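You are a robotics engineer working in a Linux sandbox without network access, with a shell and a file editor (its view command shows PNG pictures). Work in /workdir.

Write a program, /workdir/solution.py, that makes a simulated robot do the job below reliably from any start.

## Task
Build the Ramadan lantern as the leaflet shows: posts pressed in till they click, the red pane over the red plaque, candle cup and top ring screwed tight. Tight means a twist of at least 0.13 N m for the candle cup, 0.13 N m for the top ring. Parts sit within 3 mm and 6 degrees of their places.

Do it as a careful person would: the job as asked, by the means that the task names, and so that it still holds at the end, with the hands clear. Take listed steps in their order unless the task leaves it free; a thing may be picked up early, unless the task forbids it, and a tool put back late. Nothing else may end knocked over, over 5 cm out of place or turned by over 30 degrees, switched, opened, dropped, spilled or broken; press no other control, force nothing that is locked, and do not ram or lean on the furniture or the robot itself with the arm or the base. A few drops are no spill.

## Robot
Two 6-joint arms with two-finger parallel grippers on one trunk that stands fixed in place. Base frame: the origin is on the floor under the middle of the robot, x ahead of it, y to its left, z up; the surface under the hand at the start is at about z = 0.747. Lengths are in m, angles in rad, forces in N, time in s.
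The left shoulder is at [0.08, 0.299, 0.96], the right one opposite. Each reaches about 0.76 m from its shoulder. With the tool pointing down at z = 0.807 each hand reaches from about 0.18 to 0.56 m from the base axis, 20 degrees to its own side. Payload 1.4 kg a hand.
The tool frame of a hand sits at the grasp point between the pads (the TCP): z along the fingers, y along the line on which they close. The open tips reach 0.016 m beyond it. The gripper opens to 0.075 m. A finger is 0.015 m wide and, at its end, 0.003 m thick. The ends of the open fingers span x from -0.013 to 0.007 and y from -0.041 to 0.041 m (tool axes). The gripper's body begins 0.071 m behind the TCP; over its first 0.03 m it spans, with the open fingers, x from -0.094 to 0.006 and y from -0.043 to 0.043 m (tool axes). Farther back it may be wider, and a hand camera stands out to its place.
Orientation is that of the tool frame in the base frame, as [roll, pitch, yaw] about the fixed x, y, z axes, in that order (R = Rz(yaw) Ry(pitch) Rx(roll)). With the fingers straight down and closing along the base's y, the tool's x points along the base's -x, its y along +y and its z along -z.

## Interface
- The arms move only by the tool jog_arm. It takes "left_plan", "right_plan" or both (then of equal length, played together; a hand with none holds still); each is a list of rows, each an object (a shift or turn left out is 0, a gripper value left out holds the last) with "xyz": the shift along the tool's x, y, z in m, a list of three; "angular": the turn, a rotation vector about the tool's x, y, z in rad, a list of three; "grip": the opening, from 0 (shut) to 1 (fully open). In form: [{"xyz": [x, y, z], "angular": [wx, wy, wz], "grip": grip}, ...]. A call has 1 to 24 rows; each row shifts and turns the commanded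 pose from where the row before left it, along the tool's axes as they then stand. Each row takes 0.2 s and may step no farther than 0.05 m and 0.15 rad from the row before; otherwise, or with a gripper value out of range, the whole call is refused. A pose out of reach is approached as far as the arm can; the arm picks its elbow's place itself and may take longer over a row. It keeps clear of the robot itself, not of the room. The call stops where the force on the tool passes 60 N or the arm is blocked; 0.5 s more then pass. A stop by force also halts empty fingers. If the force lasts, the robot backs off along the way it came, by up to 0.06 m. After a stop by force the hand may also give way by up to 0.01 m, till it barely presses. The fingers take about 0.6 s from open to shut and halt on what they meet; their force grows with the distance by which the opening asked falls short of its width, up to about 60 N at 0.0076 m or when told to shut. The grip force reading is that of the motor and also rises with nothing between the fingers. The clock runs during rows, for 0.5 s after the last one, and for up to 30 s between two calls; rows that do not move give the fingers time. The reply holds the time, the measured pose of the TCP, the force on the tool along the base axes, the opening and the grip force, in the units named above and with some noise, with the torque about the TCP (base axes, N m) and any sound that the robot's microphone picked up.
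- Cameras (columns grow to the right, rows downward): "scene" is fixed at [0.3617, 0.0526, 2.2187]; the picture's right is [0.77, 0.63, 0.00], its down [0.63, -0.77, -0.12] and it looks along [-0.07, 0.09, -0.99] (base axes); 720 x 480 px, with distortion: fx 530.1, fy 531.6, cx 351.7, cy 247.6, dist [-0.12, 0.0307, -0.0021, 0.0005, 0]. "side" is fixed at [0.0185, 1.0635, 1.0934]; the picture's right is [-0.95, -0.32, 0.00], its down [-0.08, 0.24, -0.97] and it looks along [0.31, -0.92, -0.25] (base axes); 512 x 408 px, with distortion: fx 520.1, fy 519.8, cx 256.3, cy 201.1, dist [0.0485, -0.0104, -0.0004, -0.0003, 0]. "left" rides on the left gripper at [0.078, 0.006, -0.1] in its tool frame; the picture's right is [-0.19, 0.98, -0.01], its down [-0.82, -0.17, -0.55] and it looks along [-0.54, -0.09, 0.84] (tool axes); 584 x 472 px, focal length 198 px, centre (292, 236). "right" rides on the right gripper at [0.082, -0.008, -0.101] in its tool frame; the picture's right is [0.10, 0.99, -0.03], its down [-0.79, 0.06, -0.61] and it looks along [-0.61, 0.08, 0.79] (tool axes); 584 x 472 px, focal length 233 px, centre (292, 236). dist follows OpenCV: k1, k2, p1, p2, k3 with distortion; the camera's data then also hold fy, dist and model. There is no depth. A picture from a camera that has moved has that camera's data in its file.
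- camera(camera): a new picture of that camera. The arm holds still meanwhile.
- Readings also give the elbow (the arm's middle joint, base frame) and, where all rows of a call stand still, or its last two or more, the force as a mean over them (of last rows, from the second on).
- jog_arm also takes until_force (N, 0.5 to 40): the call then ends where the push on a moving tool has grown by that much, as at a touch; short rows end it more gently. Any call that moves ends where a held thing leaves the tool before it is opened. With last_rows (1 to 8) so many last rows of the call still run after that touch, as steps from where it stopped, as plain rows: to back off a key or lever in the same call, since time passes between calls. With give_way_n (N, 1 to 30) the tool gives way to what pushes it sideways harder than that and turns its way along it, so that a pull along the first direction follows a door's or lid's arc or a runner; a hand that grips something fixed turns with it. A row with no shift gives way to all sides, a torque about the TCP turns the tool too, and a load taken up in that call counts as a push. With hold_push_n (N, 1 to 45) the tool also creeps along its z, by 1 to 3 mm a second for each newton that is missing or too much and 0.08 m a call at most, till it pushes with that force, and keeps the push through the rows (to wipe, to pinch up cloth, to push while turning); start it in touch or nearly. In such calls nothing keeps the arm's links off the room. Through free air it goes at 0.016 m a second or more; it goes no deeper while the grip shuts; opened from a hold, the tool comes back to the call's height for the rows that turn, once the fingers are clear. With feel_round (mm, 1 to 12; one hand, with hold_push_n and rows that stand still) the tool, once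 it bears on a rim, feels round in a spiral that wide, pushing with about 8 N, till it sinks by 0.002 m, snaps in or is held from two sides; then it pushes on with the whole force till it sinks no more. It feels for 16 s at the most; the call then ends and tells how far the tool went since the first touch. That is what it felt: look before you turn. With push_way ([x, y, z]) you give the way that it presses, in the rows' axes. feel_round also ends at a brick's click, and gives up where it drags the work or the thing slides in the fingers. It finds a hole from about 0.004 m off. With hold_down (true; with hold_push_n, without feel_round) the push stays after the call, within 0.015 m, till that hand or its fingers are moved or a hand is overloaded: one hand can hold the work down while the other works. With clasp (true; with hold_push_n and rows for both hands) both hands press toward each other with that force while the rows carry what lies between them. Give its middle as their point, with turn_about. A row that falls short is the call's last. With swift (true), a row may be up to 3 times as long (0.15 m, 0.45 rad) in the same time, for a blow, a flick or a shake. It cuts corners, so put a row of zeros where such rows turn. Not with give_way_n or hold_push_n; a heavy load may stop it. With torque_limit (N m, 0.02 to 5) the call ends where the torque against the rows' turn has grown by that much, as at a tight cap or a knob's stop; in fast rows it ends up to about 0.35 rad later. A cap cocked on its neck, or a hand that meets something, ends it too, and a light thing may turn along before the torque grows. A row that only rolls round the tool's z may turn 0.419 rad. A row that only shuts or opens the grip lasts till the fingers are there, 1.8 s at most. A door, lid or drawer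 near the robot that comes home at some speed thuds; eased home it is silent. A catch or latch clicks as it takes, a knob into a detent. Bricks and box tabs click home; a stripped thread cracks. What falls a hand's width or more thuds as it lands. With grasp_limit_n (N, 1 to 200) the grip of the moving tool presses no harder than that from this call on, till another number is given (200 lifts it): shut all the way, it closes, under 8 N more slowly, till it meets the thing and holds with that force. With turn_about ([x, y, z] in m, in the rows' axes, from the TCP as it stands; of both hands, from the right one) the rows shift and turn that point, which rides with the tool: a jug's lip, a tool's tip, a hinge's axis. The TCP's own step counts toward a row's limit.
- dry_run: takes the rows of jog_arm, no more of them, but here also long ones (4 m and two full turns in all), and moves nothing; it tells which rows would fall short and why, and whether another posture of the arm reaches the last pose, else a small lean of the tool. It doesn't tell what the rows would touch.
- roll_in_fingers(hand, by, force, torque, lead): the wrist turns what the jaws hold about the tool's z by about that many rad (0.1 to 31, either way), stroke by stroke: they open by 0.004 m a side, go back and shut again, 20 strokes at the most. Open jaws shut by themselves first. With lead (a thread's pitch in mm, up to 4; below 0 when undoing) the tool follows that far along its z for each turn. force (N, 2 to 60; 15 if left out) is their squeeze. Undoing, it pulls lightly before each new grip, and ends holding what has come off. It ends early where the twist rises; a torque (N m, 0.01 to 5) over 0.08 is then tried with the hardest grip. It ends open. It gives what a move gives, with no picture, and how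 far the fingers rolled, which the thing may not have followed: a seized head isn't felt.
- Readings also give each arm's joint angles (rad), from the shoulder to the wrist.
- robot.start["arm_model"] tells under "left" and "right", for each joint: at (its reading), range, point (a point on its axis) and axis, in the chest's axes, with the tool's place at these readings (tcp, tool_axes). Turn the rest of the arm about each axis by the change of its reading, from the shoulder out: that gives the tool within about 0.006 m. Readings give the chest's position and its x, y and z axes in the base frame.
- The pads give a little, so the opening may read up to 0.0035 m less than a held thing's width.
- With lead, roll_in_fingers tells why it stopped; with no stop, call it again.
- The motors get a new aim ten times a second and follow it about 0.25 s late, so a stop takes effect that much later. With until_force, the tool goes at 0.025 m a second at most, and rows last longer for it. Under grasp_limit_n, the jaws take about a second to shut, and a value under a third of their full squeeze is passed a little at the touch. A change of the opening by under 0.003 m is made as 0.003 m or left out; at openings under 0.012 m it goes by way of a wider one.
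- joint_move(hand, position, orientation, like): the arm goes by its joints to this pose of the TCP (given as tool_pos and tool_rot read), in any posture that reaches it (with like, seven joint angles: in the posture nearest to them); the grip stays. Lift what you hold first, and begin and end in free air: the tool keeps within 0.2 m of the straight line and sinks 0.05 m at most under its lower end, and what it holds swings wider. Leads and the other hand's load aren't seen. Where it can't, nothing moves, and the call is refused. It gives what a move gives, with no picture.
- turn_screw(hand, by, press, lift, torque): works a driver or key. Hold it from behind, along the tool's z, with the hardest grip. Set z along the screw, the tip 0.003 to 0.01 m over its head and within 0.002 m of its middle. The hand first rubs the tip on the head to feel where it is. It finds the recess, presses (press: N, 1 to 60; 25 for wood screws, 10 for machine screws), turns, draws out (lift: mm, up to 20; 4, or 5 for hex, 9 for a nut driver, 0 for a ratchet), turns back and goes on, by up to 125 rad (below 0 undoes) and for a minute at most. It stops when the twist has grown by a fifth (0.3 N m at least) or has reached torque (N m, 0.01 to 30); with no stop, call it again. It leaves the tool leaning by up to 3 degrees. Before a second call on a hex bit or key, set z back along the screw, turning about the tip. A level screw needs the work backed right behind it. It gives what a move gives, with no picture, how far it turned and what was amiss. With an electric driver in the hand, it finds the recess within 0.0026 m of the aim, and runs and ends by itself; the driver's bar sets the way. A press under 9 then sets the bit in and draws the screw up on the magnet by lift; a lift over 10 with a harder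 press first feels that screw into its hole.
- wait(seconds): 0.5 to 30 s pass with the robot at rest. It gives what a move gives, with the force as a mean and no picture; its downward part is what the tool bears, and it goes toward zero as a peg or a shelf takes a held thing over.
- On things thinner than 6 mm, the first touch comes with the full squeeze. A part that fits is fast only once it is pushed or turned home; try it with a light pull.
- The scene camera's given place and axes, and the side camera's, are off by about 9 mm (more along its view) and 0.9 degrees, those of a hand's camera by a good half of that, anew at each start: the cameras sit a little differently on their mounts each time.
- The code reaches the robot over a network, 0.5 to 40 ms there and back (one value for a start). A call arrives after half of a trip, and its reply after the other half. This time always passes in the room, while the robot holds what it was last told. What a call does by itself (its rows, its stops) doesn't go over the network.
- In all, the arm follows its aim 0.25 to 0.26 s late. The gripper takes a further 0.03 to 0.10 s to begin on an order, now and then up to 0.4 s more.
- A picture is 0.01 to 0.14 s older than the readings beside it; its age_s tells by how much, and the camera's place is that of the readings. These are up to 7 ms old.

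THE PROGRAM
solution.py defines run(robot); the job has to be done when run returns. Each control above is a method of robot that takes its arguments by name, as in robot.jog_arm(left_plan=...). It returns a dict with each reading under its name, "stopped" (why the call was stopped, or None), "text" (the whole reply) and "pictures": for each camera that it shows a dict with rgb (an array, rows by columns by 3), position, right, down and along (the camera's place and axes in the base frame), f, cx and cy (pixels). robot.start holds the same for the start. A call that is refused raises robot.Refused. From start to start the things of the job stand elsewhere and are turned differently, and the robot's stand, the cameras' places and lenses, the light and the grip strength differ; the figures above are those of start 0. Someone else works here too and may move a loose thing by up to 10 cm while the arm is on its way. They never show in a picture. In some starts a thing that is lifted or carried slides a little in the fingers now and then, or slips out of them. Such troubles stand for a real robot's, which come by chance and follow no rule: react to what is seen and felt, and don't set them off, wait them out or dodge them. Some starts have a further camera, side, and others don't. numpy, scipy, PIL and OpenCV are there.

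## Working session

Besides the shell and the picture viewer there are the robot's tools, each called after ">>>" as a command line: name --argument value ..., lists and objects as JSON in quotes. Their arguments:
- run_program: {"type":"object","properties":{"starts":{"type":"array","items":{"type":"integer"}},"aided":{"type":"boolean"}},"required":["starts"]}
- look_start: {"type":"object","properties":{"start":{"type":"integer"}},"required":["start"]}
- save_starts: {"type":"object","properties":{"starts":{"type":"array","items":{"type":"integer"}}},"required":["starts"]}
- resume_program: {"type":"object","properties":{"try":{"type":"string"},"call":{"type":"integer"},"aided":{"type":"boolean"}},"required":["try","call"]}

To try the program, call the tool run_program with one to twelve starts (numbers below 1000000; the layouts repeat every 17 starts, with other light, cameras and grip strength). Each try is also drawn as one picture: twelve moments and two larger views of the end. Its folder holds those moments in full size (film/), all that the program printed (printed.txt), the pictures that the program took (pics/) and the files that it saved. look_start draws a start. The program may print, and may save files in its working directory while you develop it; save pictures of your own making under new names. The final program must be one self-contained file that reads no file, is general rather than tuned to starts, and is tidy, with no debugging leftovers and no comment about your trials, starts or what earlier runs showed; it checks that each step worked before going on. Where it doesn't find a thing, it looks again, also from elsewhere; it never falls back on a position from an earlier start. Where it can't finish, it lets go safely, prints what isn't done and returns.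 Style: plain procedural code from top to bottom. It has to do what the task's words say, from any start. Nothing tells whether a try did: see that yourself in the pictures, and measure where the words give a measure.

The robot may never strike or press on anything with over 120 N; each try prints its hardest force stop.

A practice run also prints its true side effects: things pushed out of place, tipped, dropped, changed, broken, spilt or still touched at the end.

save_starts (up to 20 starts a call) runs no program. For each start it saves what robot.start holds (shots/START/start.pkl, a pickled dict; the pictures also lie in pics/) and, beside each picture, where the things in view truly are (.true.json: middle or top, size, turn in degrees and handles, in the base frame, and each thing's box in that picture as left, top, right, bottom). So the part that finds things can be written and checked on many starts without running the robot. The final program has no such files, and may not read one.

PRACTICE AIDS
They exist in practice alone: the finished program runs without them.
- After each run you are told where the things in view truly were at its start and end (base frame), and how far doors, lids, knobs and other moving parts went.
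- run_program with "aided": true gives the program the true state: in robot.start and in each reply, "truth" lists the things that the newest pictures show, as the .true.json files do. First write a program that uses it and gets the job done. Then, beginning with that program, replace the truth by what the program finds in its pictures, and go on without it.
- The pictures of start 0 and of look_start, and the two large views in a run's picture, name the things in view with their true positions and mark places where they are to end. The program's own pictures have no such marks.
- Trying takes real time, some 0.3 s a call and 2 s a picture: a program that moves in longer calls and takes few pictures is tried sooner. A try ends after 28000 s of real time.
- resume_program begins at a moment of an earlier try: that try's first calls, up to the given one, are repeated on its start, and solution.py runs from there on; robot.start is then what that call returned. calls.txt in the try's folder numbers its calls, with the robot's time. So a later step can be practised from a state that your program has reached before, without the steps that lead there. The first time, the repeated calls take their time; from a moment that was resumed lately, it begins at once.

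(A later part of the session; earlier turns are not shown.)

```bash
cd /workdir && cat src/h_steps.py
```

```text
# ---------------------------------------------------------------- looking closer

# How a part or the lantern may have been shifted and turned on the table, and a load in the jaws.
PART_ASIDE = [(0, 0, 0), *circle(0.005, 0, 6), *circle(0.01, 0, 12), *circle(0.016, 0, 16)]
LANTERN_ASIDE = [(aside, 0) for aside in [*circle(0.006, 0, 5), 0.004 * UP, -0.004 * UP]]
LANTERN_ASIDE += [((0, 0, 0), -0.13 * k) for k in range(-1, 6)]
LANTERN_ASIDE += product(circle(0.013, 0, 8), (0, 0.15, -0.15, -0.3))
LOAD_ASIDE = ([pose(ry(0.045 * k)) for k in range(-9, 10)], [shift(0, 0, 0.003 * k) for k in range(-8, 6)],
              [shift(0.003 * k, 0, 0) for k in range(-4, 5)],
              [shift(0.0025 * k, 0, 0) @ pose(ry(0.04 * k)) for k in range(-4, 5)])
SEEN = 0.45   # the share of a thing's edges that has to be met


def look_around(hand, points, others, count, known=(), steep=0, floor=0.0):
    """Views of some points from sides as unlike each other, and some known ones, as the hand can find over a floor."""
    options, views, known = viewpoints(hand, points, others, solids_now(OTHER[hand]), floor), [], list(known)
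    if reading(hand, 'width') < 0.07:
        set_jaws(hand, OPEN)
    while options and len(views) < count:
        options.sort(key=lambda option: option[0] * abs(option[2][2]) ** steep
                     * min([1.5] + [norm(np.cross(option[2], way) * [1, 1, 3]) for way in known]))
        _, q, way = options.pop()
        if way_to(hand, q, 0 if views else 20):
            travel(hand, q, 2)
            views.append({**look(hand), 'slack': 1.0})
            known.append(way)
    require(views, f'the {hand} hand finds no place to look from')
    return views


def look_at(points, others, count, floor=0.0, steep=0):
    """Views of some points from the nearer of the empty hands."""
    hands = sorted((hand for hand in HANDS if not ARM[hand]['load']), key=lambda hand: norm(points.mean(0) - foot(hand)))
    park(OTHER[hands[0]])
    return look_around(hands[0], points, others, count, steep=steep, floor=floor)


def loose_parts():
    return [thing for thing in all_but(*WORLD['built'], *(arm['load'] for arm in ARM.values())) if thing['kind'] in GRIPS]


def fit_nearby(thing, views, asides, turn):
    """Fits a part that may have been shifted a little; returns how well its edges and its colour bear it out."""
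    before = thing['T']
    return fit_from([shift(*aside) @ before for aside in asides], [thing], views, (3, 3, 1, 0.3, 0.3, turn), (4, 3, 2),
                    bonus=lambda: contrast(thing, views) - 6 * norm((thing['T'] - before)[:3, 3]))


def look_closer(thing):
    """Fits a part to close views; tells whether it is about where it was thought to be. Notes which of its
    neighbours have gone."""
    views = look_at(skin(thing)[::3], all_but(thing), 3, skin(thing)[:, 2].max())
    before = thing['T']  # DEV
    fit_nearby(thing, views, PART_ASIDE, 6)
    for _ in range(2):
        score = settle(thing, views, hops=20)
    note('closer', thing['name'], score, (thing['T'] - before)[:3, 3] * 1000, np.degrees(rotvec((thing['T'] @ inv(before))[:3, :3])))  # DEV
    keep('closer' + thing['name'], views)  # DEV
    for other in loose_parts():
        plain = [view for view in views if share_seen(view, skin(other)[::3], all_but(other)) > 0.8]
        if other is not thing and plain and norm(middle(other) - middle(thing)) < 0.2:
            other['gone'] = fit([other], plain, (2, 2, 1, 0.3, 0.3, 2), (4, 3, 2))[0] < 0.3
            note('   gone', other['name'], level=1 if other['gone'] else 9)  # DEV
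    thing['gone'] = score < 0.62
    return not thing['gone']


def locate(name):
    """Looks for a part where it was last seen, round that place, then all over the bench."""
    spots, views = list(apply(bench()[0], [(x, 0.25, 0) for x in (0.7, 0.45, 0.95, 0.2)])), []
    if name in THINGS:
        last = np.r_[middle(THINGS[name])[:2], WORLD['table']]
        spots = sorted([last, *spots], key=lambda spot: norm(spot - last))
        if look_closer(THINGS[name]):
            return THINGS[name]
    for spot in spots:
        views += look_at(spot + circle(0.14, 0.02), [], 6, WORLD['table'] + 0.135, steep=2)
        keep('search' + name, views)  # DEV
        if not find_parts([name], views, patch_around(spot, 0.21), fallen=True) and look_closer(THINGS[name]):
            return THINGS[name]
    require(False, f'the {name} is not to be seen')


def on_table(T):
    return pose(rz(bearing(T[:, 0])), [*T[:2, 3], WORLD['table']])


def find_lantern():
    """Finds the lantern anew, from over it, when it has been moved."""
    built, before = WORLD['built'], THINGS['plinth']['T']
    top = max(skin(thing)[:, 2].max() for thing in built)
    views = look_at(before[:3, 3] + circle(0.14, 0.02), [], 6, top, steep=1)
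    keep('lantern', views)  # DEV
    move_to(built, raised(before, -1))
    patch = patch_around(before[:3, 3], 0.21)
    places = places_by_body('plinth', [np.eye(3)], patch, colour_volume(views, 'brass', patch, LAYERS) ** 3)
    starts = [on_table(T) @ pose(rz(k * QUARTER)) for T in [before, *places] for k in range(4)]
    score = fit_from(starts, built, views[:3], (6, 6, 2, 0.3, 0.3, 15), (8, 6, 4, 3, 2),
                     bonus=lambda: 0.04 * (built[0]['T'][:3, 0] @ before[:3, 0] - 1))
    note('found lantern', score, (built[0]['T'] - before)[:3, 3] * 1000)  # DEV
    built[0]['gone'] = score < SEEN or not (turn_to_plaque(views) or built[0]['T'][:3, 0] @ before[:3, 0] > 0.9)
    if built[0]['gone']:
        move_to(built, before)
    require(not built[0]['gone'], 'the lantern or its plaque is not to be seen')


def register(views):
    """Fits the lantern to each view in turn, and moves the earlier views along with it."""
    plinth, built, first, scores = THINGS['plinth'], WORLD['built'], THINGS['plinth']['T'], []
    for n, view in enumerate(views):
        before, top = plinth['T'], middle(built[-1])
        starts = [before] + [on_table(before) @ pose(rz(turn), aside) for aside, turn in LANTERN_ASIDE]
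        scores.append(fit_from(starts, built, [view], (4, 4, 2, 0.4, 0.4, 3), enough=0.74,
                               bonus=lambda: np.interp(norm(middle(built[-1]) - top), [0.003, 0.013], [0, -0.15])))
        note('   lantern', view['hand'], WORLD['fits'], scores[n], (plinth['T'] - before)[:3, 3] * 1000, np.degrees(rotvec((plinth['T'] @ inv(before))[:3, :3])), level=2)  # DEV
        if scores[n] < SEEN:
            move_to(built, before)
            keep('nolantern', views)  # DEV
        for earlier in views[:n]:
            earlier['T'] = plinth['T'] @ inv(before) @ earlier['T']
        for hand in {earlier['hand'] for earlier in views[:n]} - {view['hand']}:
            ARM[hand]['amend'] = plinth['T'] @ inv(before) @ ARM[hand]['amend']
    plinth['gone'] = np.mean(scores) < SEEN
    if plinth['gone']:
        move_to(built, first)
    require(not plinth['gone'], 'the lantern is not where it was')
    return views


def pads_on(thing, T):
    """The frame between the pads of a tool, with its z along what they hold."""
    across = unit(np.cross(T[:3, 1], thing['T'][:3, 2]))
    return pose(np.column_stack([across, T[:3, 1], np.cross(across, T[:3, 1])]), apply(T, PAD * UP))


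def squared_up(thing, pads):
    """A long part's pose in the pads' frame, set flat and midway between them."""
    T = inv(pads) @ thing['T']
    turn = bearing(T[:, 0])
    return pose(rz(turn - wrap(turn, QUARTER)), T[:3, 3] * [1, 0, 1]) if thing['kind'] in LONG else T


def measure_load(hand, views, anew):
    """Measures how the load lies in the hand. Tries it nearer to the hand's camera and farther off, and, when
    measuring anew, each way in which it can move between the pads."""
    thing, T = ARM[hand]['load'], tool(hand)
    kind, outside = thing['kind'], skin(thing)
    before = thing['T']  # DEV
    spread = (2, 0.2, 2, 0.2, 3, 0.3) if kind in LONG else (2, 1.5, 2, 1.2, 3, 10)

    def moved():
        return norm(skin(thing) - outside).mean()

    def bonus():
        loose = distance([pads[:3, 3]], solids_of([thing]))[0] > 0.006
        return contrast(thing, views) / 2 * (kind != 'candle') - np.interp(moved(), [0.002, 0.006], [0, 0.04]) - loose

    pads = pads_on(thing, T)
    sight = unit(apply(inv(pads), thing['T'][:3, 3]) - apply(inv(pads) @ T, ARM[hand]['mount'][:3, 3]))
    for n, moves in enumerate([[shift(*0.003 * k * sight) for k in range(-2, 3)], *LOAD_ASIDE * 3 * anew]):
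        pads = pads_on(thing, T)
        if n <= len(LOAD_ASIDE) or moved() > 0.003:
            starts = [pads @ move @ squared_up(thing, pads) for move in moves]
            score = fit_from(starts, [thing], views, spread, (3.5, 2, 1.5), pads, bonus=bonus)
    slid = inv(before) @ thing['T']  # DEV
    note('   held', int(anew), score, slid[:3, 3] * 1000, np.degrees(rotvec(slid[:3, :3])), level=2)  # DEV
    keep('measure', views)  # DEV
    require(score > 0.35, f"the {thing['name']} can't be made out in the hand")
    thing['hold'] = inv(T) @ thing['T']
    require(moved() < 0.012, f"the {thing['name']} has slid in the jaws")


def measure(hand, anew=False):
    """Measures with both cameras where the lantern stands and how the load lies in the hand."""
    measure_load(hand, register([look(OTHER[hand]), look(hand)]), anew)


def on_plinth(seats):
    return [THINGS['plinth']['T'] @ seat for seat in seats]


def misfit(thing, seat):
    """Where a part's foot is, seen from its seat."""
    return (inv(THINGS['plinth']['T'] @ seat) @ thing['T'])[:3, 3]


# ---------------------------------------------------------------- taking and passing

def rise(hand, height, way=UP):
    """Draws the tool away in a straight line, as far as the arm allows."""
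    T = ARM[hand]['goal']
    while height > 0 and joints_for(hand, shift(*0.005 * way) @ T, 0.01) is not None:
        T, height = shift(*0.005 * way) @ T, height - 0.005
    if T is not ARM[hand]['goal']:
        glide(hand, T)


def way_out(hand, T, thing, way):
    """How far the open jaws have to go from a pose to be clear of a part."""
    jaws, own, back = apply(T, gripper(hand, 0)['skin']), solids_of([thing]), APPROACH
    while distance(jaws + back * way, own).min() < 0.01 and joints_for(hand, shift(*(back + 0.005) * way) @ T) is not None:
        back += 0.005
    return back


def close_on(thing, option, way):
    """Comes to a part against a way, looks at it once more unless the other hand holds it, and grips it."""
    hand, T = option['hand'], thing['T'] @ option['at']
    set_jaws(hand, option['opening'])
    back = way_out(hand, T, thing, way)
    WORLD['missed'].append(T)
    travel(hand, joints_for(hand, shift(*back * way) @ T, 0.01), 2)
    if not holder():
        views = [look(hand)]
        before = thing['T']  # DEV
        score = fit_nearby(thing, views, PART_ASIDE[:7], 1)
        note('pregrasp', score, contrast(thing, views), (thing['T'] - before)[:3, 3] * 1000)  # DEV
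        keep('pregrasp', views)  # DEV
        require(score > 0.66 - 0.1 * len(WORLD['missed']), f"the {thing['name']} is no longer there")
        T = thing['T'] @ option['at']
    home_in(hand, shift(*(back - 0.007) * way) @ T, 1.5 * MM)
    home_in(hand, shift(*0.005 * way) @ T, 0.8 * MM)
    glide(hand, T, 0.003)
    set_jaws(hand, 0, 30 if thing['kind'] == 'candle' else 200)
    brief(hand, 'gripped', option['width'])  # DEV
    width, aside = reading(hand, 'width'), (inv(tool(hand)) @ T)[:3, 3] * [1, 0, 1]
    require(width > 0.001 and abs(width + 0.0008 - option['width']) < 0.004, f"the {thing['name']} isn't in the jaws")
    WORLD['missed'].clear()
    thing.update(hold=shift(*aside) @ option['hold'], width=width, fast=False)
    ARM[OTHER[hand]]['load'], ARM[hand]['load'] = None, thing


def let_go(hand, thing, way=UP):
    """Opens the jaws, wide where they have to pass the ring's loop, and draws them off a part."""
    ARM[hand]['load'] = None
    set_jaws(hand, STROKE_OPENING if thing['kind'] == 'ring' and thing['T'][2, 2] > 0.7 else reading(hand, 'width') + 0.012)
    rise(hand, way_out(hand, tool(hand), thing, way), way)


def hand_over(giver, option, T):
    """Holds the load out at a pose, where the other hand looks at it and takes it."""
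    thing, taker = ARM[giver]['load'], option['hand']
    note('handover', giver, apply(option['at'], PAD * UP) * 1000, option['at'][:3, 2])  # DEV
    park(taker)
    travel(giver, joints_for(giver, T), 2)
    measure_load(giver, look_around(taker, skin(thing)[::3], all_but(thing), 3), anew=True)
    close_on(thing, option, -(thing['T'] @ option['at'])[:3, 2])
    let_go(giver, thing, -tool(giver)[:3, 2])
    park(giver)


def put_down(hand, T):
    note('putdown', T[:3, 3], T[:3, 2])  # DEV
    park(OTHER[hand])
    travel(hand, joints_for(hand, raised(T, APPROACH)))
    home_in(hand, raised(T, 0.006), MM)
    glide(hand, T, 0.002, still=1)
    let_go(hand, ARM[hand]['load'])


def holder():
    return next((hand for hand in HANDS if ARM[hand]['load']), None)


def regrip(seats):
    """Passes the load to the other hand, or sets it down another way round, if it can't be put in as it is held.
    Tells whether it did."""
    hand = holder()
    thing = ARM[hand]['load']
    cost = place_option(thing['kind'], hand, thing['hold'], seats, obstacles(all_but(thing)))[0]
    if cost < HAND_OVER:
        return False
    meeting = hand_over_option(thing, hand, seats, cost == np.inf) if thing['kind'] in LONG else None
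    if meeting:
        hand_over(hand, *meeting)
        return True
    better, T = (np.inf, None) if thing['kind'] == 'pane' else resting_option(thing, hand, seats)
    if better < cost:
        put_down(hand, T)
    return better < cost


# ---------------------------------------------------------------- placing

def bring(hand, seats):
    """Carries the load over the handiest of some seats, turned as suits the hand, and sets the other camera on it."""
    thing = ARM[hand]['load']
    park(OTHER[hand])
    cost, T = place_option(thing['kind'], hand, thing['hold'], seats, room_for(hand))
    require(cost < np.inf, f"the {thing['name']} can't be put in with this grip")
    travel(hand, joints_for(hand, raised(T @ inv(thing['hold']), DEPTH[thing['kind']] * WORLD['mm'] + 0.02)))
    points = apply(thing['T'], np.vstack([square(0.01, 0.01), square(0.01, -0.015), square(0.03, -0.01)]))
    own = unit(points.mean(0) - (tool(hand) @ ARM[hand]['mount'])[:3, 3])
    look_around(OTHER[hand], points, all_but(thing), 1, [own])
    return inv(THINGS['plinth']['T']) @ T


def over(hand, seat, height):
    """The tool's pose that holds the load at a height over its seat."""
    return THINGS['plinth']['T'] @ raised(seat, height) @ inv(ARM[hand]['load']['hold'])


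def start_in(hand, seat):
    """Sets the load into the mouth of its seat."""
    thing = ARM[hand]['load']
    mouth = DEPTH[thing['kind']] * WORLD['mm']
    measure(hand, anew=True)
    home_in(hand, over(hand, seat, mouth + 0.005), MM)
    for tries in range(6):
        measure(hand, anew=tries == 2)
        note('   at', misfit(thing, seat) * 1000 - [0, 0, mouth * 1000])  # DEV
        aside = shift(*rz(2.4 * tries)[:, 0] * 0.5 * MM * np.sqrt(tries)) @ seat
        home_in(hand, over(hand, aside, mouth + 0.002))
        glide(hand, over(hand, aside, mouth - 0.0055), MM, still=1)
        brief(hand, '   tap', misfit(thing, seat) * 1000 - [0, 0, mouth * 1000])  # DEV
        measure(hand)
        note('   seen', misfit(thing, seat) * 1000 - [0, 0, mouth * 1000])  # DEV
        if norm(misfit(thing, seat)[:2]) < min(0.003, mouth - 0.002 - misfit(thing, seat)[2]):
            return
        glide(hand, over(hand, seat, mouth + 0.004))
    require(False, f"the {thing['name']} doesn't go in")


def push_home(hand, seat):
    """Lowers the load to the bottom of its seat; a post is pressed till it clicks."""
    thing = ARM[hand]['load']
    for height in misfit(thing, seat)[2] * np.array([0.92, 0.8, 0.55, 0.25, 0] if thing['kind'] == 'pane' else [0]):
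        glide(hand, over(hand, seat, height), 0.003)
        brief(hand, '   down', misfit(thing, seat) * 1000)  # DEV
        require(misfit(thing, seat)[2] < height + 0.005, f"the {thing['name']} sticks")
    if thing['kind'] == 'post':
        for force in (6, 11, 17, 24, 32, 40, 48):
            if not thing['fast']:
                glide(hand, over(hand, seat, 0), force=force, still=1)
                brief(hand, '   press', force)  # DEV
        glide(hand, over(hand, seat, 0))
        require(thing['fast'], f"the {thing['name']} doesn't click")


def seen_in_seat(thing, seat, views):
    """Whether some views show a part in its seat. If so, and if it has clicked where it should, it counts as
    part of the lantern from now on."""
    before, nut = thing['T'], thing['kind'] in SCREWED
    register(views)
    starts = on_plinth([seat @ pose(rz(k * np.pi / 6), 0.004 * UP) for k in range(6)] if nut else [seat])
    if thing['kind'] == 'pane':
        score = fit_from(starts, [thing], views, (0.1, 0.4, 3, 0.1, 0.1, 0.3), (4, 3, 2, 1.5))
    else:
        score = fit_from([before, *starts], [thing], views, (2, 2, 4, 1.5, 1.5, 6))
    score += max(contrast(thing, views), 0)
    off = inv(*on_plinth([seat])) @ thing['T']
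    note('seated', thing['name'], score, off[:3, 3] * 1000, np.degrees(rotvec(off[:3, :3])))  # DEV
    keep('seated' + thing['name'], views)  # DEV
    sits = norm(off[:2, 3]) < 0.004 and off[2, 3] < (0.0075 if nut else 0.003) and off[2, 2] > np.cos(0.1)
    if score < 0.56 or not sits or thing['kind'] == 'post' and not thing['fast']:
        thing['T'] = before if score < 0.56 else thing['T']
        return False
    thing['T'] = THINGS['plinth']['T'] @ seat @ (pose(rz(bearing(off[:, 0])), off[2, 3] * UP) if nut else pose())
    WORLD['built'].append(thing)
    return True


def left_in_seat(thing, seats):
    """Looks from all sides whether a part that left the hand near one of some seats sits in it."""
    for seat, T in zip(seats, on_plinth(seats)):
        if 'hold' in thing and norm((T - thing['T'])[:2, 3]) < 0.025:
            return seen_in_seat(thing, seat, look_at(skin({**thing, 'T': T})[::3], all_but(thing), 3))
    return False


def pick_up(name, seats):
    """Finds a part and takes it in the grasp that suits some seats best."""
    thing = locate(name)
    for other in loose_parts():
        if other.get('gone'):
            locate(other['name'])
    cost, option = transfer(thing['kind'], pick_options(thing), seats, obstacles(all_but(thing)))
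    require(cost < np.inf, f'no hand can take the {name}')
    note('option', cost, option['hand'], np.degrees(np.arccos(-option['at'][2, 2])), apply(option['at'], PAD * UP) / WORLD['mm'])  # DEV
    hand = option['hand']
    park(OTHER[hand])
    close_on(thing, option, UP)
    glide(hand, raised(ARM[hand]['goal'], 0.025), 0.004)
    rise(hand, 0.1)


def put_on(name):
    """Takes a part and puts it into its seat."""
    seats = seats_for(name)
    if not holder() and name in THINGS and left_in_seat(THINGS[name], seats):
        return
    for _ in range(4):
        if not holder():
            pick_up(name, on_plinth(seats))
        if not regrip(on_plinth(seats)):
            break
    hand, thing = holder(), THINGS[name]
    require(hand, f'no good grip on the {name} is found')
    seat = bring(hand, on_plinth(seats))
    checkpoint('over' + name, (hand, seat))  # DEV
    start_in(hand, seat)
    if name in SCREWED:
        thing['fast'] = True
        twist(hand, middle(thing), FIRST_TURN, 3)
        glide(hand, ARM[hand]['goal'])
    else:
        push_home(hand, seat)
    let_go(hand, thing)
    require(seen_in_seat(thing, seat, [look(OTHER[hand]), look(hand)]), f"the {name} doesn't seem to sit right")
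    tell(thing['kind'], name, 'plinth')  # DEV


# ---------------------------------------------------------------- screwing

TIGHT = 0.25   # N m more than it takes to run a nut down; the job asks for 0.13


def grip_point(thing):
    return apply(thing['T'], (GRIPS['cup'][0][0] if thing['kind'] == 'cup' else LOOP_MIDDLE + 2) * WORLD['mm'] * UP)


def reach_for(hand, thing, heading, tilt):
    """Brings the open jaws round the cup or the ring on the lantern."""
    park(OTHER[hand])
    set_jaws(hand, STROKE_OPENING)
    travel(hand, joints_for(hand, raised(grasp(grip_point(thing), heading, tilt), APPROACH), 0.01))
    register([look(hand)])
    glide(hand, raised(grasp(grip_point(thing), heading, tilt), APPROACH - 0.005))
    glide(hand, grasp(grip_point(thing), heading, tilt), 0.008)


def get_hold(hand, thing, heading, tilt):
    """Grips the cup or the ring on its stud. The jaws turn the ring's loop flat or crosswise to them."""
    views = register([look(hand)])
    before = thing['T']  # DEV
    score = fit([thing], views, (0.01, 0.01, 1, 0.01, 0.01, 5), frame=thing['T'])[0]
    note('   on stud', score, misfit(thing, seat_of(thing['name'])) * 1000, np.degrees(rotvec((thing['T'] @ inv(before))[:3, :3])))  # DEV
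    keep('stud', views)  # DEV
    tell(thing['name'], 'plinth')  # DEV
    home_in(hand, grasp(grip_point(thing), heading, tilt), 0.8 * MM)
    set_jaws(hand, 0)
    require(score > 0.2 and reading(hand, 'width') > 0.002, f"the {thing['name']} isn't in the jaws")
    thing['T'] = thing['T'] @ pose(rz(heading + QUARTER * (reading(hand, 'width') > 0.02) - bearing(thing['T'][:, 0])))


def stroke(hand, thing, angle, torques, snug=False):
    """Turns a nut by up to an angle, in short steps once it is snug. A push keeps the plinth from turning along.
    Returns how far it was turned and whether it is tight."""
    turned, excess, push = 0, [0, 0], 22
    while turned < angle - 0.01 and sum(excess[-2:]) < 2 * TIGHT:
        free = excess[-1] < 0.08 and not snug
        step, push = min(0.37 if free else 0.05, angle - turned), min(push + 2 * (not free), 38)
        twist(hand, grip_point(thing), step, 10 if free else push)
        thing['T'], turned = thing['T'] @ pose(rz(-step)), turned + step
        torques.append(reading(hand, 'wrist_torque')[2])
        excess.append(torques[-1] - min(np.median(torques + [0.05] * 20), 0.1))
    note('stroke', hand, angle, torques[2 - len(excess):], reading(hand, 'width'), reading(hand, 'force'))  # DEV
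    twist(hand, grip_point(thing), -0.1 * excess[-1])
    return turned - 0.1 * excess[-1], sum(excess[-2:]) >= 2 * TIGHT


def screw_tight(name):
    thing, torques = THINGS[name], []
    room = obstacles(all_but(thing))
    (worth, tilt, first, last), hand = max((stroke_option(hand, grip_point(thing), room), hand) for hand in HANDS)
    note('strokes', hand, worth, tilt)  # DEV
    require(worth > 0, f'no hand can turn the {name}')
    heading = (first + last) / 2
    reach_for(hand, thing, heading, tilt)
    for _ in range(30):
        start = first - (first - bearing(thing['T'][:, 0])) % QUARTER * (name == 'ring')
        twist(hand, grip_point(thing), heading - start)
        get_hold(hand, thing, start, tilt)
        turned, tight = stroke(hand, thing, start - last, torques)
        heading = start - turned
        set_jaws(hand, STROKE_OPENING)
        if tight:
            twist(hand, grip_point(thing), heading - (first + last) / 2)
            rise(hand, 0.04)
            fit([thing], register([look(hand)]), (0.01, 0.01, 1, 0.01, 0.01, 5), frame=thing['T'])
            tell(name, 'plinth', 'roof')  # DEV
            note('down by', misfit(thing, seat_of(name)) * 1000)  # DEV
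            require(misfit(thing, seat_of(name))[2] < 0.0035, f'the {name} jams before it is down')
            return
    require(False, f"the {name} doesn't get tight")


def move_plinth():
    """Carries the plinth by its cup, just over the table, to where the hands reach it well. Turns it clockwise
    only, and feels whether the cup is still tight."""
    plinth, cup, spot = THINGS['plinth'], THINGS['cup'], building_spot()
    room, ways = obstacles(all_but(plinth, cup)), []
    for hand, tilt, turn in product(HANDS, (0.25, 0, 0.5, 0.75), np.linspace(-1.8, 1.8, 13)):
        heading = bearing(middle(cup) - foot(hand)) + turn
        at = inv(plinth['T']) @ grasp(grip_point(cup), heading, tilt)
        cost = sum(cost_of(hand, T @ at, (0, APPROACH), STROKE_OPENING, room)
                   for T in (plinth['T'], spot, spot @ pose(rz(-FIRST_TURN))))
        ways.append((cost + (tilt - 0.25) ** 2 + 0.02 * turn ** 2, hand, heading, tilt))
    cost, hand, heading, tilt = min(ways)
    note('slide', cost, hand, (spot - plinth['T'])[:3, 3] * 1000, rotvec((spot @ inv(plinth['T']))[:3, :3]))  # DEV
    if cost < np.inf:
        reach_for(hand, cup, heading, tilt)
        get_hold(hand, cup, heading, tilt)
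        at = inv(plinth['T']) @ ARM[hand]['goal']
        for T in (raised(plinth['T'], 0.008), raised(spot, 0.008), spot):
            glide(hand, T @ at, 0.006)
            move_to(WORLD['built'], on_table(tool(hand) @ inv(at)))
            brief(hand, 'carried', off_goal(hand) * 1000)  # DEV
        _, tight = stroke(hand, cup, FIRST_TURN, [], snug=True)
        let_go(hand, cup)
        register([look(hand)])
        tell('cup', 'plinth')  # DEV
        require(tight, 'the cup has come loose')


# ---------------------------------------------------------------- the job

def back_off():
    """Lifts the hands clear; they let go of all but a loose load."""
    for hand in sorted(HANDS, key=lambda hand: bool(ARM[hand]['load'])):
        load, fingers = ARM[hand]['load'], apply(tool(hand), [PAD * UP])
        nearest = min(THINGS.values(), key=lambda thing: distance(fingers, solids_of([thing]))[0], default=None)
        if load and not load['fast']:
            rise(hand, max(skin(thing)[:, 2].max() for thing in WORLD['built']) + 0.03 - skin(load)[:, 2].min())
        elif nearest and distance(fingers, solids_of([nearest]))[0] < 0.025:
            let_go(hand, nearest, -tool(hand)[:3, 2] if nearest is ARM[OTHER[hand]]['load'] else UP)


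def persist(step, *arguments, tries=8):
    """Does a step, and begins it anew if something goes wrong; tells whether it got done."""
    for _ in range(tries):
        try:
            back_off()
            if WORLD['built'] and THINGS['plinth'].get('gone'):
                find_lantern()
            step(*arguments)
            return True
        except (RuntimeError, WORLD['robot'].Refused) as trouble:
            print(f'Trouble: {trouble}.')
            WORLD['troubles'] += 1
            checkpoint(f"trouble{DEV['calls']}")  # DEV
    return False


def leave():
    """Sets down what a hand still holds, and takes the hands away."""
    if holder():
        cost, T = resting_option(ARM[holder()]['load'], holder())
        require(cost < np.inf, 'there is no place to set the load down')
        put_down(holder(), T)
    for hand in HANDS:
        park(hand)


def mount(name):
    WORLD['built'] = [thing for thing in WORLD['built'] if thing['name'] != name]
    put_on(name)
    if name in SCREWED:
        screw_tight(name)


def build():
    """Puts the parts on in the leaflet's order; returns those that it couldn't."""
    posts = sorted(POSTS, key=lambda name: min(norm(middle(THINGS[name]) - foot(hand)) for hand in HANDS) if name in THINGS else 1)
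    names = ['cup', 'candle', *posts, *WORLD['panes'], 'roof', 'ring']
    for n, name in enumerate(names):
        if name in WORLD.setdefault('done', []): continue  # DEV
        done = persist(mount, name)
        if done and name == 'cup':
            done = persist(move_plinth, tries=2) or persist(mount, name)
        if not done:
            return names[n:]
        WORLD['done'].append(name)  # DEV
        checkpoint(name)  # DEV
    return []


def run(robot):
    wake(robot)
    undone = build() if persist(survey, []) else ['whole lantern']
    persist(leave)
    print('Not done: the ' + ', '.join(undone) + '.' if undone else 'The lantern is built.')
```

```bash
cd /workdir && ls runs/037_start77 | head -80; ls runs/037_start77/film; wc runs/037_start77/log.txt; cut -c1-220 runs/037_start77/log.txt | grep -v "   down\|   press\|   lantern\|   held\|stroke \|on stud\|   at \|   seen\|   tap" | head -150
```

```text
calls.txt
film
film.png
keep_0088_survey.pkl
keep_0095_closercup.pkl
keep_0099_pregrasp.pkl
keep_0111_measure.pkl
keep_0114_measure.pkl
keep_0124_measure.pkl
keep_0130_seatedcup.pkl
keep_0139_stud.pkl
keep_0156_stud.pkl
keep_0175_stud.pkl
keep_0193_stud.pkl
keep_0211_stud.pkl
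keep_0233_stud.pkl
keep_0252_stud.pkl
keep_0270_stud.pkl
keep_0284_stud.pkl
keep_0307_closercandle.pkl
keep_0310_pregrasp.pkl
keep_0324_measure.pkl
keep_0329_measure.pkl
keep_0334_measure.pkl
keep_0339_seatedcandle.pkl
keep_0350_closerpost4.pkl
keep_0353_pregrasp.pkl
keep_0367_measure.pkl
keep_0374_measure.pkl
keep_0379_measure.pkl
keep_0386_seatedpost4.pkl
keep_0397_closerpost2.pkl
keep_0400_pregrasp.pkl
keep_0415_measure.pkl
keep_0420_measure.pkl
keep_0430_measure.pkl
keep_0438_seatedpost2.pkl
keep_0449_closerpost1.pkl
keep_0452_pregrasp.pkl
keep_0466_measure.pkl
keep_0471_measure.pkl
keep_0477_measure.pkl
keep_0485_seatedpost1.pkl
keep_0496_closerpost3.pkl
keep_0499_pregrasp.pkl
keep_0515_measure.pkl
keep_0520_measure.pkl
keep_0529_measure.pkl
keep_0537_seatedpost3.pkl
keep_0548_closeryellow.pkl
keep_0551_pregrasp.pkl
keep_0569_measure.pkl
keep_0588_measure.pkl
keep_0608_measure.pkl
keep_0612_measure.pkl
keep_0622_measure.pkl
keep_0631_seatedyellow.pkl
keep_0643_closergreen.pkl
keep_0647_pregrasp.pkl
keep_0663_measure.pkl
keep_0667_measure.pkl
keep_0677_measure.pkl
keep_0686_seatedgreen.pkl
keep_0695_closerblue.pkl
keep_0698_pregrasp.pkl
keep_0716_measure.pkl
keep_0736_measure.pkl
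keep_0756_measure.pkl
keep_0764_measure.pkl
keep_0774_measure.pkl
keep_0783_seatedblue.pkl
keep_0794_closerred.pkl
keep_0797_pregrasp.pkl
keep_0814_measure.pkl
keep_0820_measure.pkl
keep_0826_measure.pkl
keep_0835_seatedred.pkl
keep_0844_closerroof.pkl
keep_0847_pregrasp.pkl
keep_0862_measure.pkl
00_0s.png
01_48s.png
02_94s.png
03_138s.png
04_263s.png
05_405s.png
06_629s.png
07_822s.png
08_1031s.png
09_1238s.png
10_1543s.png
11_1815s.png
  447  4614 25995 runs/037_start77/log.txt
#88 bundle 42 points 454 median 0.197 slack [0.15 0.12 0.13 0.67 0.87 0.67]
#88 leaflet {'green': array([ 0.28,  0.61, -0.21], dtype=float32), 'blue': array([-0.78, -0.51,  0.61], dtype=float32), 'yellow': array([ 0.61, -0.45, -0.5 ], dtype=float32)}
#88    try plinth [412.71 338.43 769.44] 0.758 0.3
#88    try plinth [550.24 175.39 779.49] 0.665 0.3
#88    try plinth [424.47 341.21 764.42] 0.48 0.3
#88    try plinth [414.71 337.76 763.87] 1.03 0.3
#88    try plinth [417.28 337.81 759.26] 1.078 0.3
#88 plinth [(np.float64(0.76), np.float64(0.994)), (np.float64(0.87), np.float64(1.001)), (np.float64(0.87), np.float64(1.001))]
#88 plaque [0.   0.   0.87 0.  ]
#88 block 0.78 [0.2  0.61 0.75]
#88 block 0.713 [0.61 0.11 0.75]
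#88 block 0.727 [0.03 0.83 0.78]
#88    try roof [556.64 172.43 805.51] 1.042 0.3
#88    try post 1 [152.19 603.67 823.55] 1.174 0.3
#88    try post 2 [ 53.7  608.81 822.96] 1.078 0.3
#88    try post 3 [ 91.06 638.69 824.87] 0.917 0.3
#88    try post 4 [100.22 556.54 823.03] 1.099 0.3
#88    try cup [239.58 754.36 778.7 ] 1.164 0.3
#88    try ring [195.31 560.72 786.7 ] 0.66 0.3
#88    try ring [643.6  181.7  763.51] 0.798 0.287
#88    try red [545.08  16.79 815.72] 1.079 0.3
#88    try green [591.29  56.93 815.57] 1.097 0.3
#88    try blue [673.53  75.25 815.46] 1.058 0.3
#88    try yellow [616.87  56.02 815.58] 1.02 0.3
#88    try candle [677.36 187.11 793.71] 0.923 0.103
#88 == survey: sim 138s real 436s cpu 66s pics 42
#95 closer cup 1.092 [-1.16  0.36  1.64] [  0.05   0.52 -14.81]
#95 option 0.249 left 0.0 [ 0.  0. 23.]
#99 pregrasp 1.047 0.3 [0.17 0.18 0.44]
#103 gripped 0.032 F [-0.16 -0.41  0.4 ] M [-0.02, 0.01, 0.0] w 0.031
#109 == overcup: sim 211s real 515s cpu 71s pics 47
#120      home [0.5  0.21 0.34] [4.9, 1.0, -2.6]
#130 seated cup 0.913 [0.46 0.05 4.31] [  0.74   0.73 -22.52]
#130    TRUE []
#130 strokes left 3.6 0.25
#139    TRUE []
#156    TRUE []
#175    TRUE []
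#193    TRUE []
#211    TRUE []
#217      home [ 0.3   0.35 -0.14] [1.8, 0.0, -0.4]
#233    TRUE []
#252    TRUE []
#270    TRUE []
#279    TRUE []
#279 down by [-0.   -0.    0.99]
#279 spot 2.844 [0.28 0.2  0.18 0.4  0.17 0.18 0.16]
#279 slide 0.0 left [-50.79  81.61   0.  ] [ 0.    0.   -0.52]
#284    TRUE []
#289 carried [-2.75 -0.12 -5.82] F [  3.9   0.2 -12.4] M [-0.01, -0.14, 0.04] w 0.031
#290 carried [-4.2  -0.64 -4.6 ] F [ -3.   -1.4 -11.6] M [0.05, 0.09, 0.06] w 0.031
#291 carried [-4.85 -0.24  0.04] F [-2.4 -2.5  3. ] M [0.59, -0.89, -0.01] w 0.031
#297    TRUE []
#297 == cup: sim 447s real 875s cpu 88s pics 68
#307 closer candle 0.951 [ 2.76  1.5  -0.52] [ 0.15  0.04 -8.77]
#307 option 0.895 left 45.0 [ 0.  0. 35.]
#310 pregrasp 0.851 0.145 [-0.19 -0.68  1.08]
#316 gripped 0.022 F [-2.29  0.4   0.9 ] M [0.01, -0.06, -0.01] w 0.021
#322 == overcandle: sim 492s real 935s cpu 93s pics 73
#339 seated candle 0.757 [ 0.37 -0.11  1.53] [-0.06  0.38 -0.24]
#339    TRUE []
#339 == candle: sim 507s real 970s cpu 96s pics 81
#350 closer post 4 1.14 [ 0.13 -0.29 -0.07] [-0.21 -0.04 -0.41]
#350 option 0.17 left 15.0 [ 0.  0. 90.]
#353 pregrasp 0.946 0.15 [-0.49  0.22  0.45]
#359 gripped 0.016 F [0.01 0.69 0.38] M [0.0, 0.02, -0.04] w 0.015
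#365 == overpost 4: sim 560s real 1038s cpu 103s pics 86
#381    >> {'heard': 'snap'}
#386 seated post 4 1.075 [-0.02 -0.23  1.03] [ 0.2  -0.11  0.08]
#386    TRUE []
#386 == post 4: sim 575s real 1075s cpu 105s pics 94
#397 closer post 2 1.167 [-0.78 -0.69  1.14] [ 0.25  0.16 -0.12]
#397 option 0.196 left 25.0 [ 0.  0. 90.]
#400 pregrasp 0.894 0.139 [-0.55 -0.82  1.04]
#407 gripped 0.016 F [-0.48  0.93  0.  ] M [-0.02, -0.03, 0.02] w 0.015
#413 == overpost 2: sim 631s real 1154s cpu 112s pics 99
#426      home [0.4  0.55 0.58] [3.4, 3.3, -1.4]
#433    >> {'heard': 'snap'}
#438 seated post 2 1.076 [-0.16 -0.14  0.83] [-0.23 -0.25  0.04]
#438    TRUE []
#438 == post 2: sim 650s real 1194s cpu 115s pics 107
#449 closer post 1 1.126 [ 0.28  0.07 -0.82] [-0.14 -0.14  2.22]
#449 option 0.211 left 15.0 [ 0.  0. 90.]
#452 pregrasp 1.061 0.3 [-1.34  0.39  0.5 ]
#458 gripped 0.016 F [-0.65 -0.28  1.12] M [-0.02, 0.01, -0.02] w 0.015
#464 == overpost 1: sim 702s real 1266s cpu 123s pics 112
#480    >> {'heard': 'snap'}
#485 seated post 1 0.883 [-0.04  0.16 -0.13] [ 0.06 -0.03  0.13]
#485    TRUE []
#485 == post 1: sim 718s real 1307s cpu 126s pics 120
#496 closer post 3 1.166 [-1.05 -0.68 -0.85] [-0.17 -0.42 -2.94]
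#496 option 0.219 left 15.0 [ 0.  0. 90.]
#499 pregrasp 1.109 0.3 [-0.92  0.32  0.57]
#507 gripped 0.016 F [0.18 2.9  0.42] M [0.0, -0.01, 0.03] w 0.015
#513 == overpost 3: sim 774s real 1383s cpu 134s pics 125
#526      home [ 0.23 -0.24 -0.12] [-1.8, -0.5, -1.6]
#532    >> {'heard': 'snap'}
#537 seated post 3 0.71 [ 0.46  0.69 -0.08] [ 0.23 -0.26 -0.78]
#537    TRUE []
#537 == post 3: sim 792s real 1425s cpu 137s pics 133
#548 closer yellow 1.161 [ 0.25 -2.03 -0.8 ] [-0.29 -0.21  0.15]
#548 option 4.842 left 65.019 [29.67 -0.   89.  ]
#551 pregrasp 1.115 0.3 [-1.8   0.53 -2.44]
#558 gripped 0.003 F [-2.91  0.45  0.92] M [-0.02, 0.0, -0.03] w 0.002
#560    returns 5
#560 handover left [-26.41   0.    89.08] [ 0.96 -0.   -0.29]
#576 gripped 0.003 F [ 1.1  -0.65  1.22] M [-0.01, 0.04, -0.01] w 0.002
#579 handover right [-0.   -0.   87.08] [-0.45  0.   -0.89]
#597 gripped 0.003 F [-1.95  2.22  1.54] M [-0.02, 0.09, -0.07] w 0.002
#606 == overyellow: sim 957s real 1719s cpu 178s pics 144
#618      home [1.47 0.38 0.25] [1.7, -0.1, 0.0]
#631 seated yellow 0.994 [ 0.04  0.01 -0.58] [-0.01 -0.01  0.02]
#631    TRUE []
#631 == yellow: sim 982s real 1780s cpu 181s pics 152
#643 closer green 1.152 [-0.88  0.66  0.83] [-0.31  0.   -0.28]
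#643 option 2.102 left 45.0 [  0.   0. 100.]
#647 pregrasp 1.164 0.3 [ 1.2  -0.19  0.14]
#654 gripped 0.003 F [-0.32  0.31  1.16] M [0.05, 0.01, 0.02] w 0.002
#661 == overgreen: sim 1046s real 1867s cpu 190s pics 157
#673      home [-0.26 -0.78  0.53] [2.6, 2.6, 0.9]
#686 seated green 1.012 [-0.12  0.46 -1.12] [-0.03  0.02  0.09]
#686    TRUE []
#686 == green: sim 1070s real 1926s cpu 193s pics 165
#695 closer blue 1.215 [ 0.15  0.22 -0.05] [-0.01  0.   -0.1 ]
#695 option 4.574 left 71.748 [ 9.31 -0.   88.4 ]
#698 pregrasp 1.073 0.3 [ 1.5  -1.07  0.59]
#705 gripped 0.003 F [-5.24  0.59  0.91] M [-0.02, -0.04, -0.01] w 0.002
#707    returns 5
#707 handover left [-26.32   0.    89.08] [ 0.92 -0.   -0.38]
#724 gripped 0.003 F [2.18 0.04 0.7 ] M [-0.03, 0.12, -0.03] w 0.002
#727 handover right [ 0.    0.   87.08] [-0.57  0.   -0.82]
#745 gripped 0.003 F [-0.52  0.25  0.69] M [-0.03, 0.12, -0.03] w 0.002
#754 == overblue: sim 1267s real 2361s cpu 265s pics 176
#762      home [0.32 0.02 0.48] [-1.3, -0.8, -2.5]
#770      home [ 0.6  -0.17  0.8 ] [-2.1, -0.5, -0.3]
#783 seated blue 1.111 [ 0.1  -0.47  0.14] [ 0.02  0.   -0.03]
#783    TRUE []
#783 == blue: sim 1295s real 2428s cpu 268s pics 184
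#794 closer red 1.143 [ 0.92 -1.26  0.36] [-0.08 -0.06  0.29]
#794 option 1.641 left 35.0 [  0.   0. 100.]
#797 pregrasp 1.112 0.274 [ 0.85 -0.55 -1.04]
#798      home [1.06 5.09 0.04] [7.8, -3.8, 0.4]
#803      home [ 0.21 -0.21 -0.01] [-9.5, 3.9, -0.1]
#805 gripped 0.003 F [ 2.5  -1.04  2.09] M [0.05, 0.01, -0.03] w 0.002
#812 == overred: sim 1353s real 2506s cpu 276s pics 189
#835 seated red 1.053 [-0.2  -0.05  0.02] [ 0.06 -0.01  0.02]
#835    TRUE []
#835 == red: sim 1378s real 2560s cpu 281s pics 197
#844 closer roof 1.046 [-0.79 -1.39 -0.01] [0.13 0.12 0.17]
#844 option 0.197 left 25.0 [ 0.  0. 61.]
```

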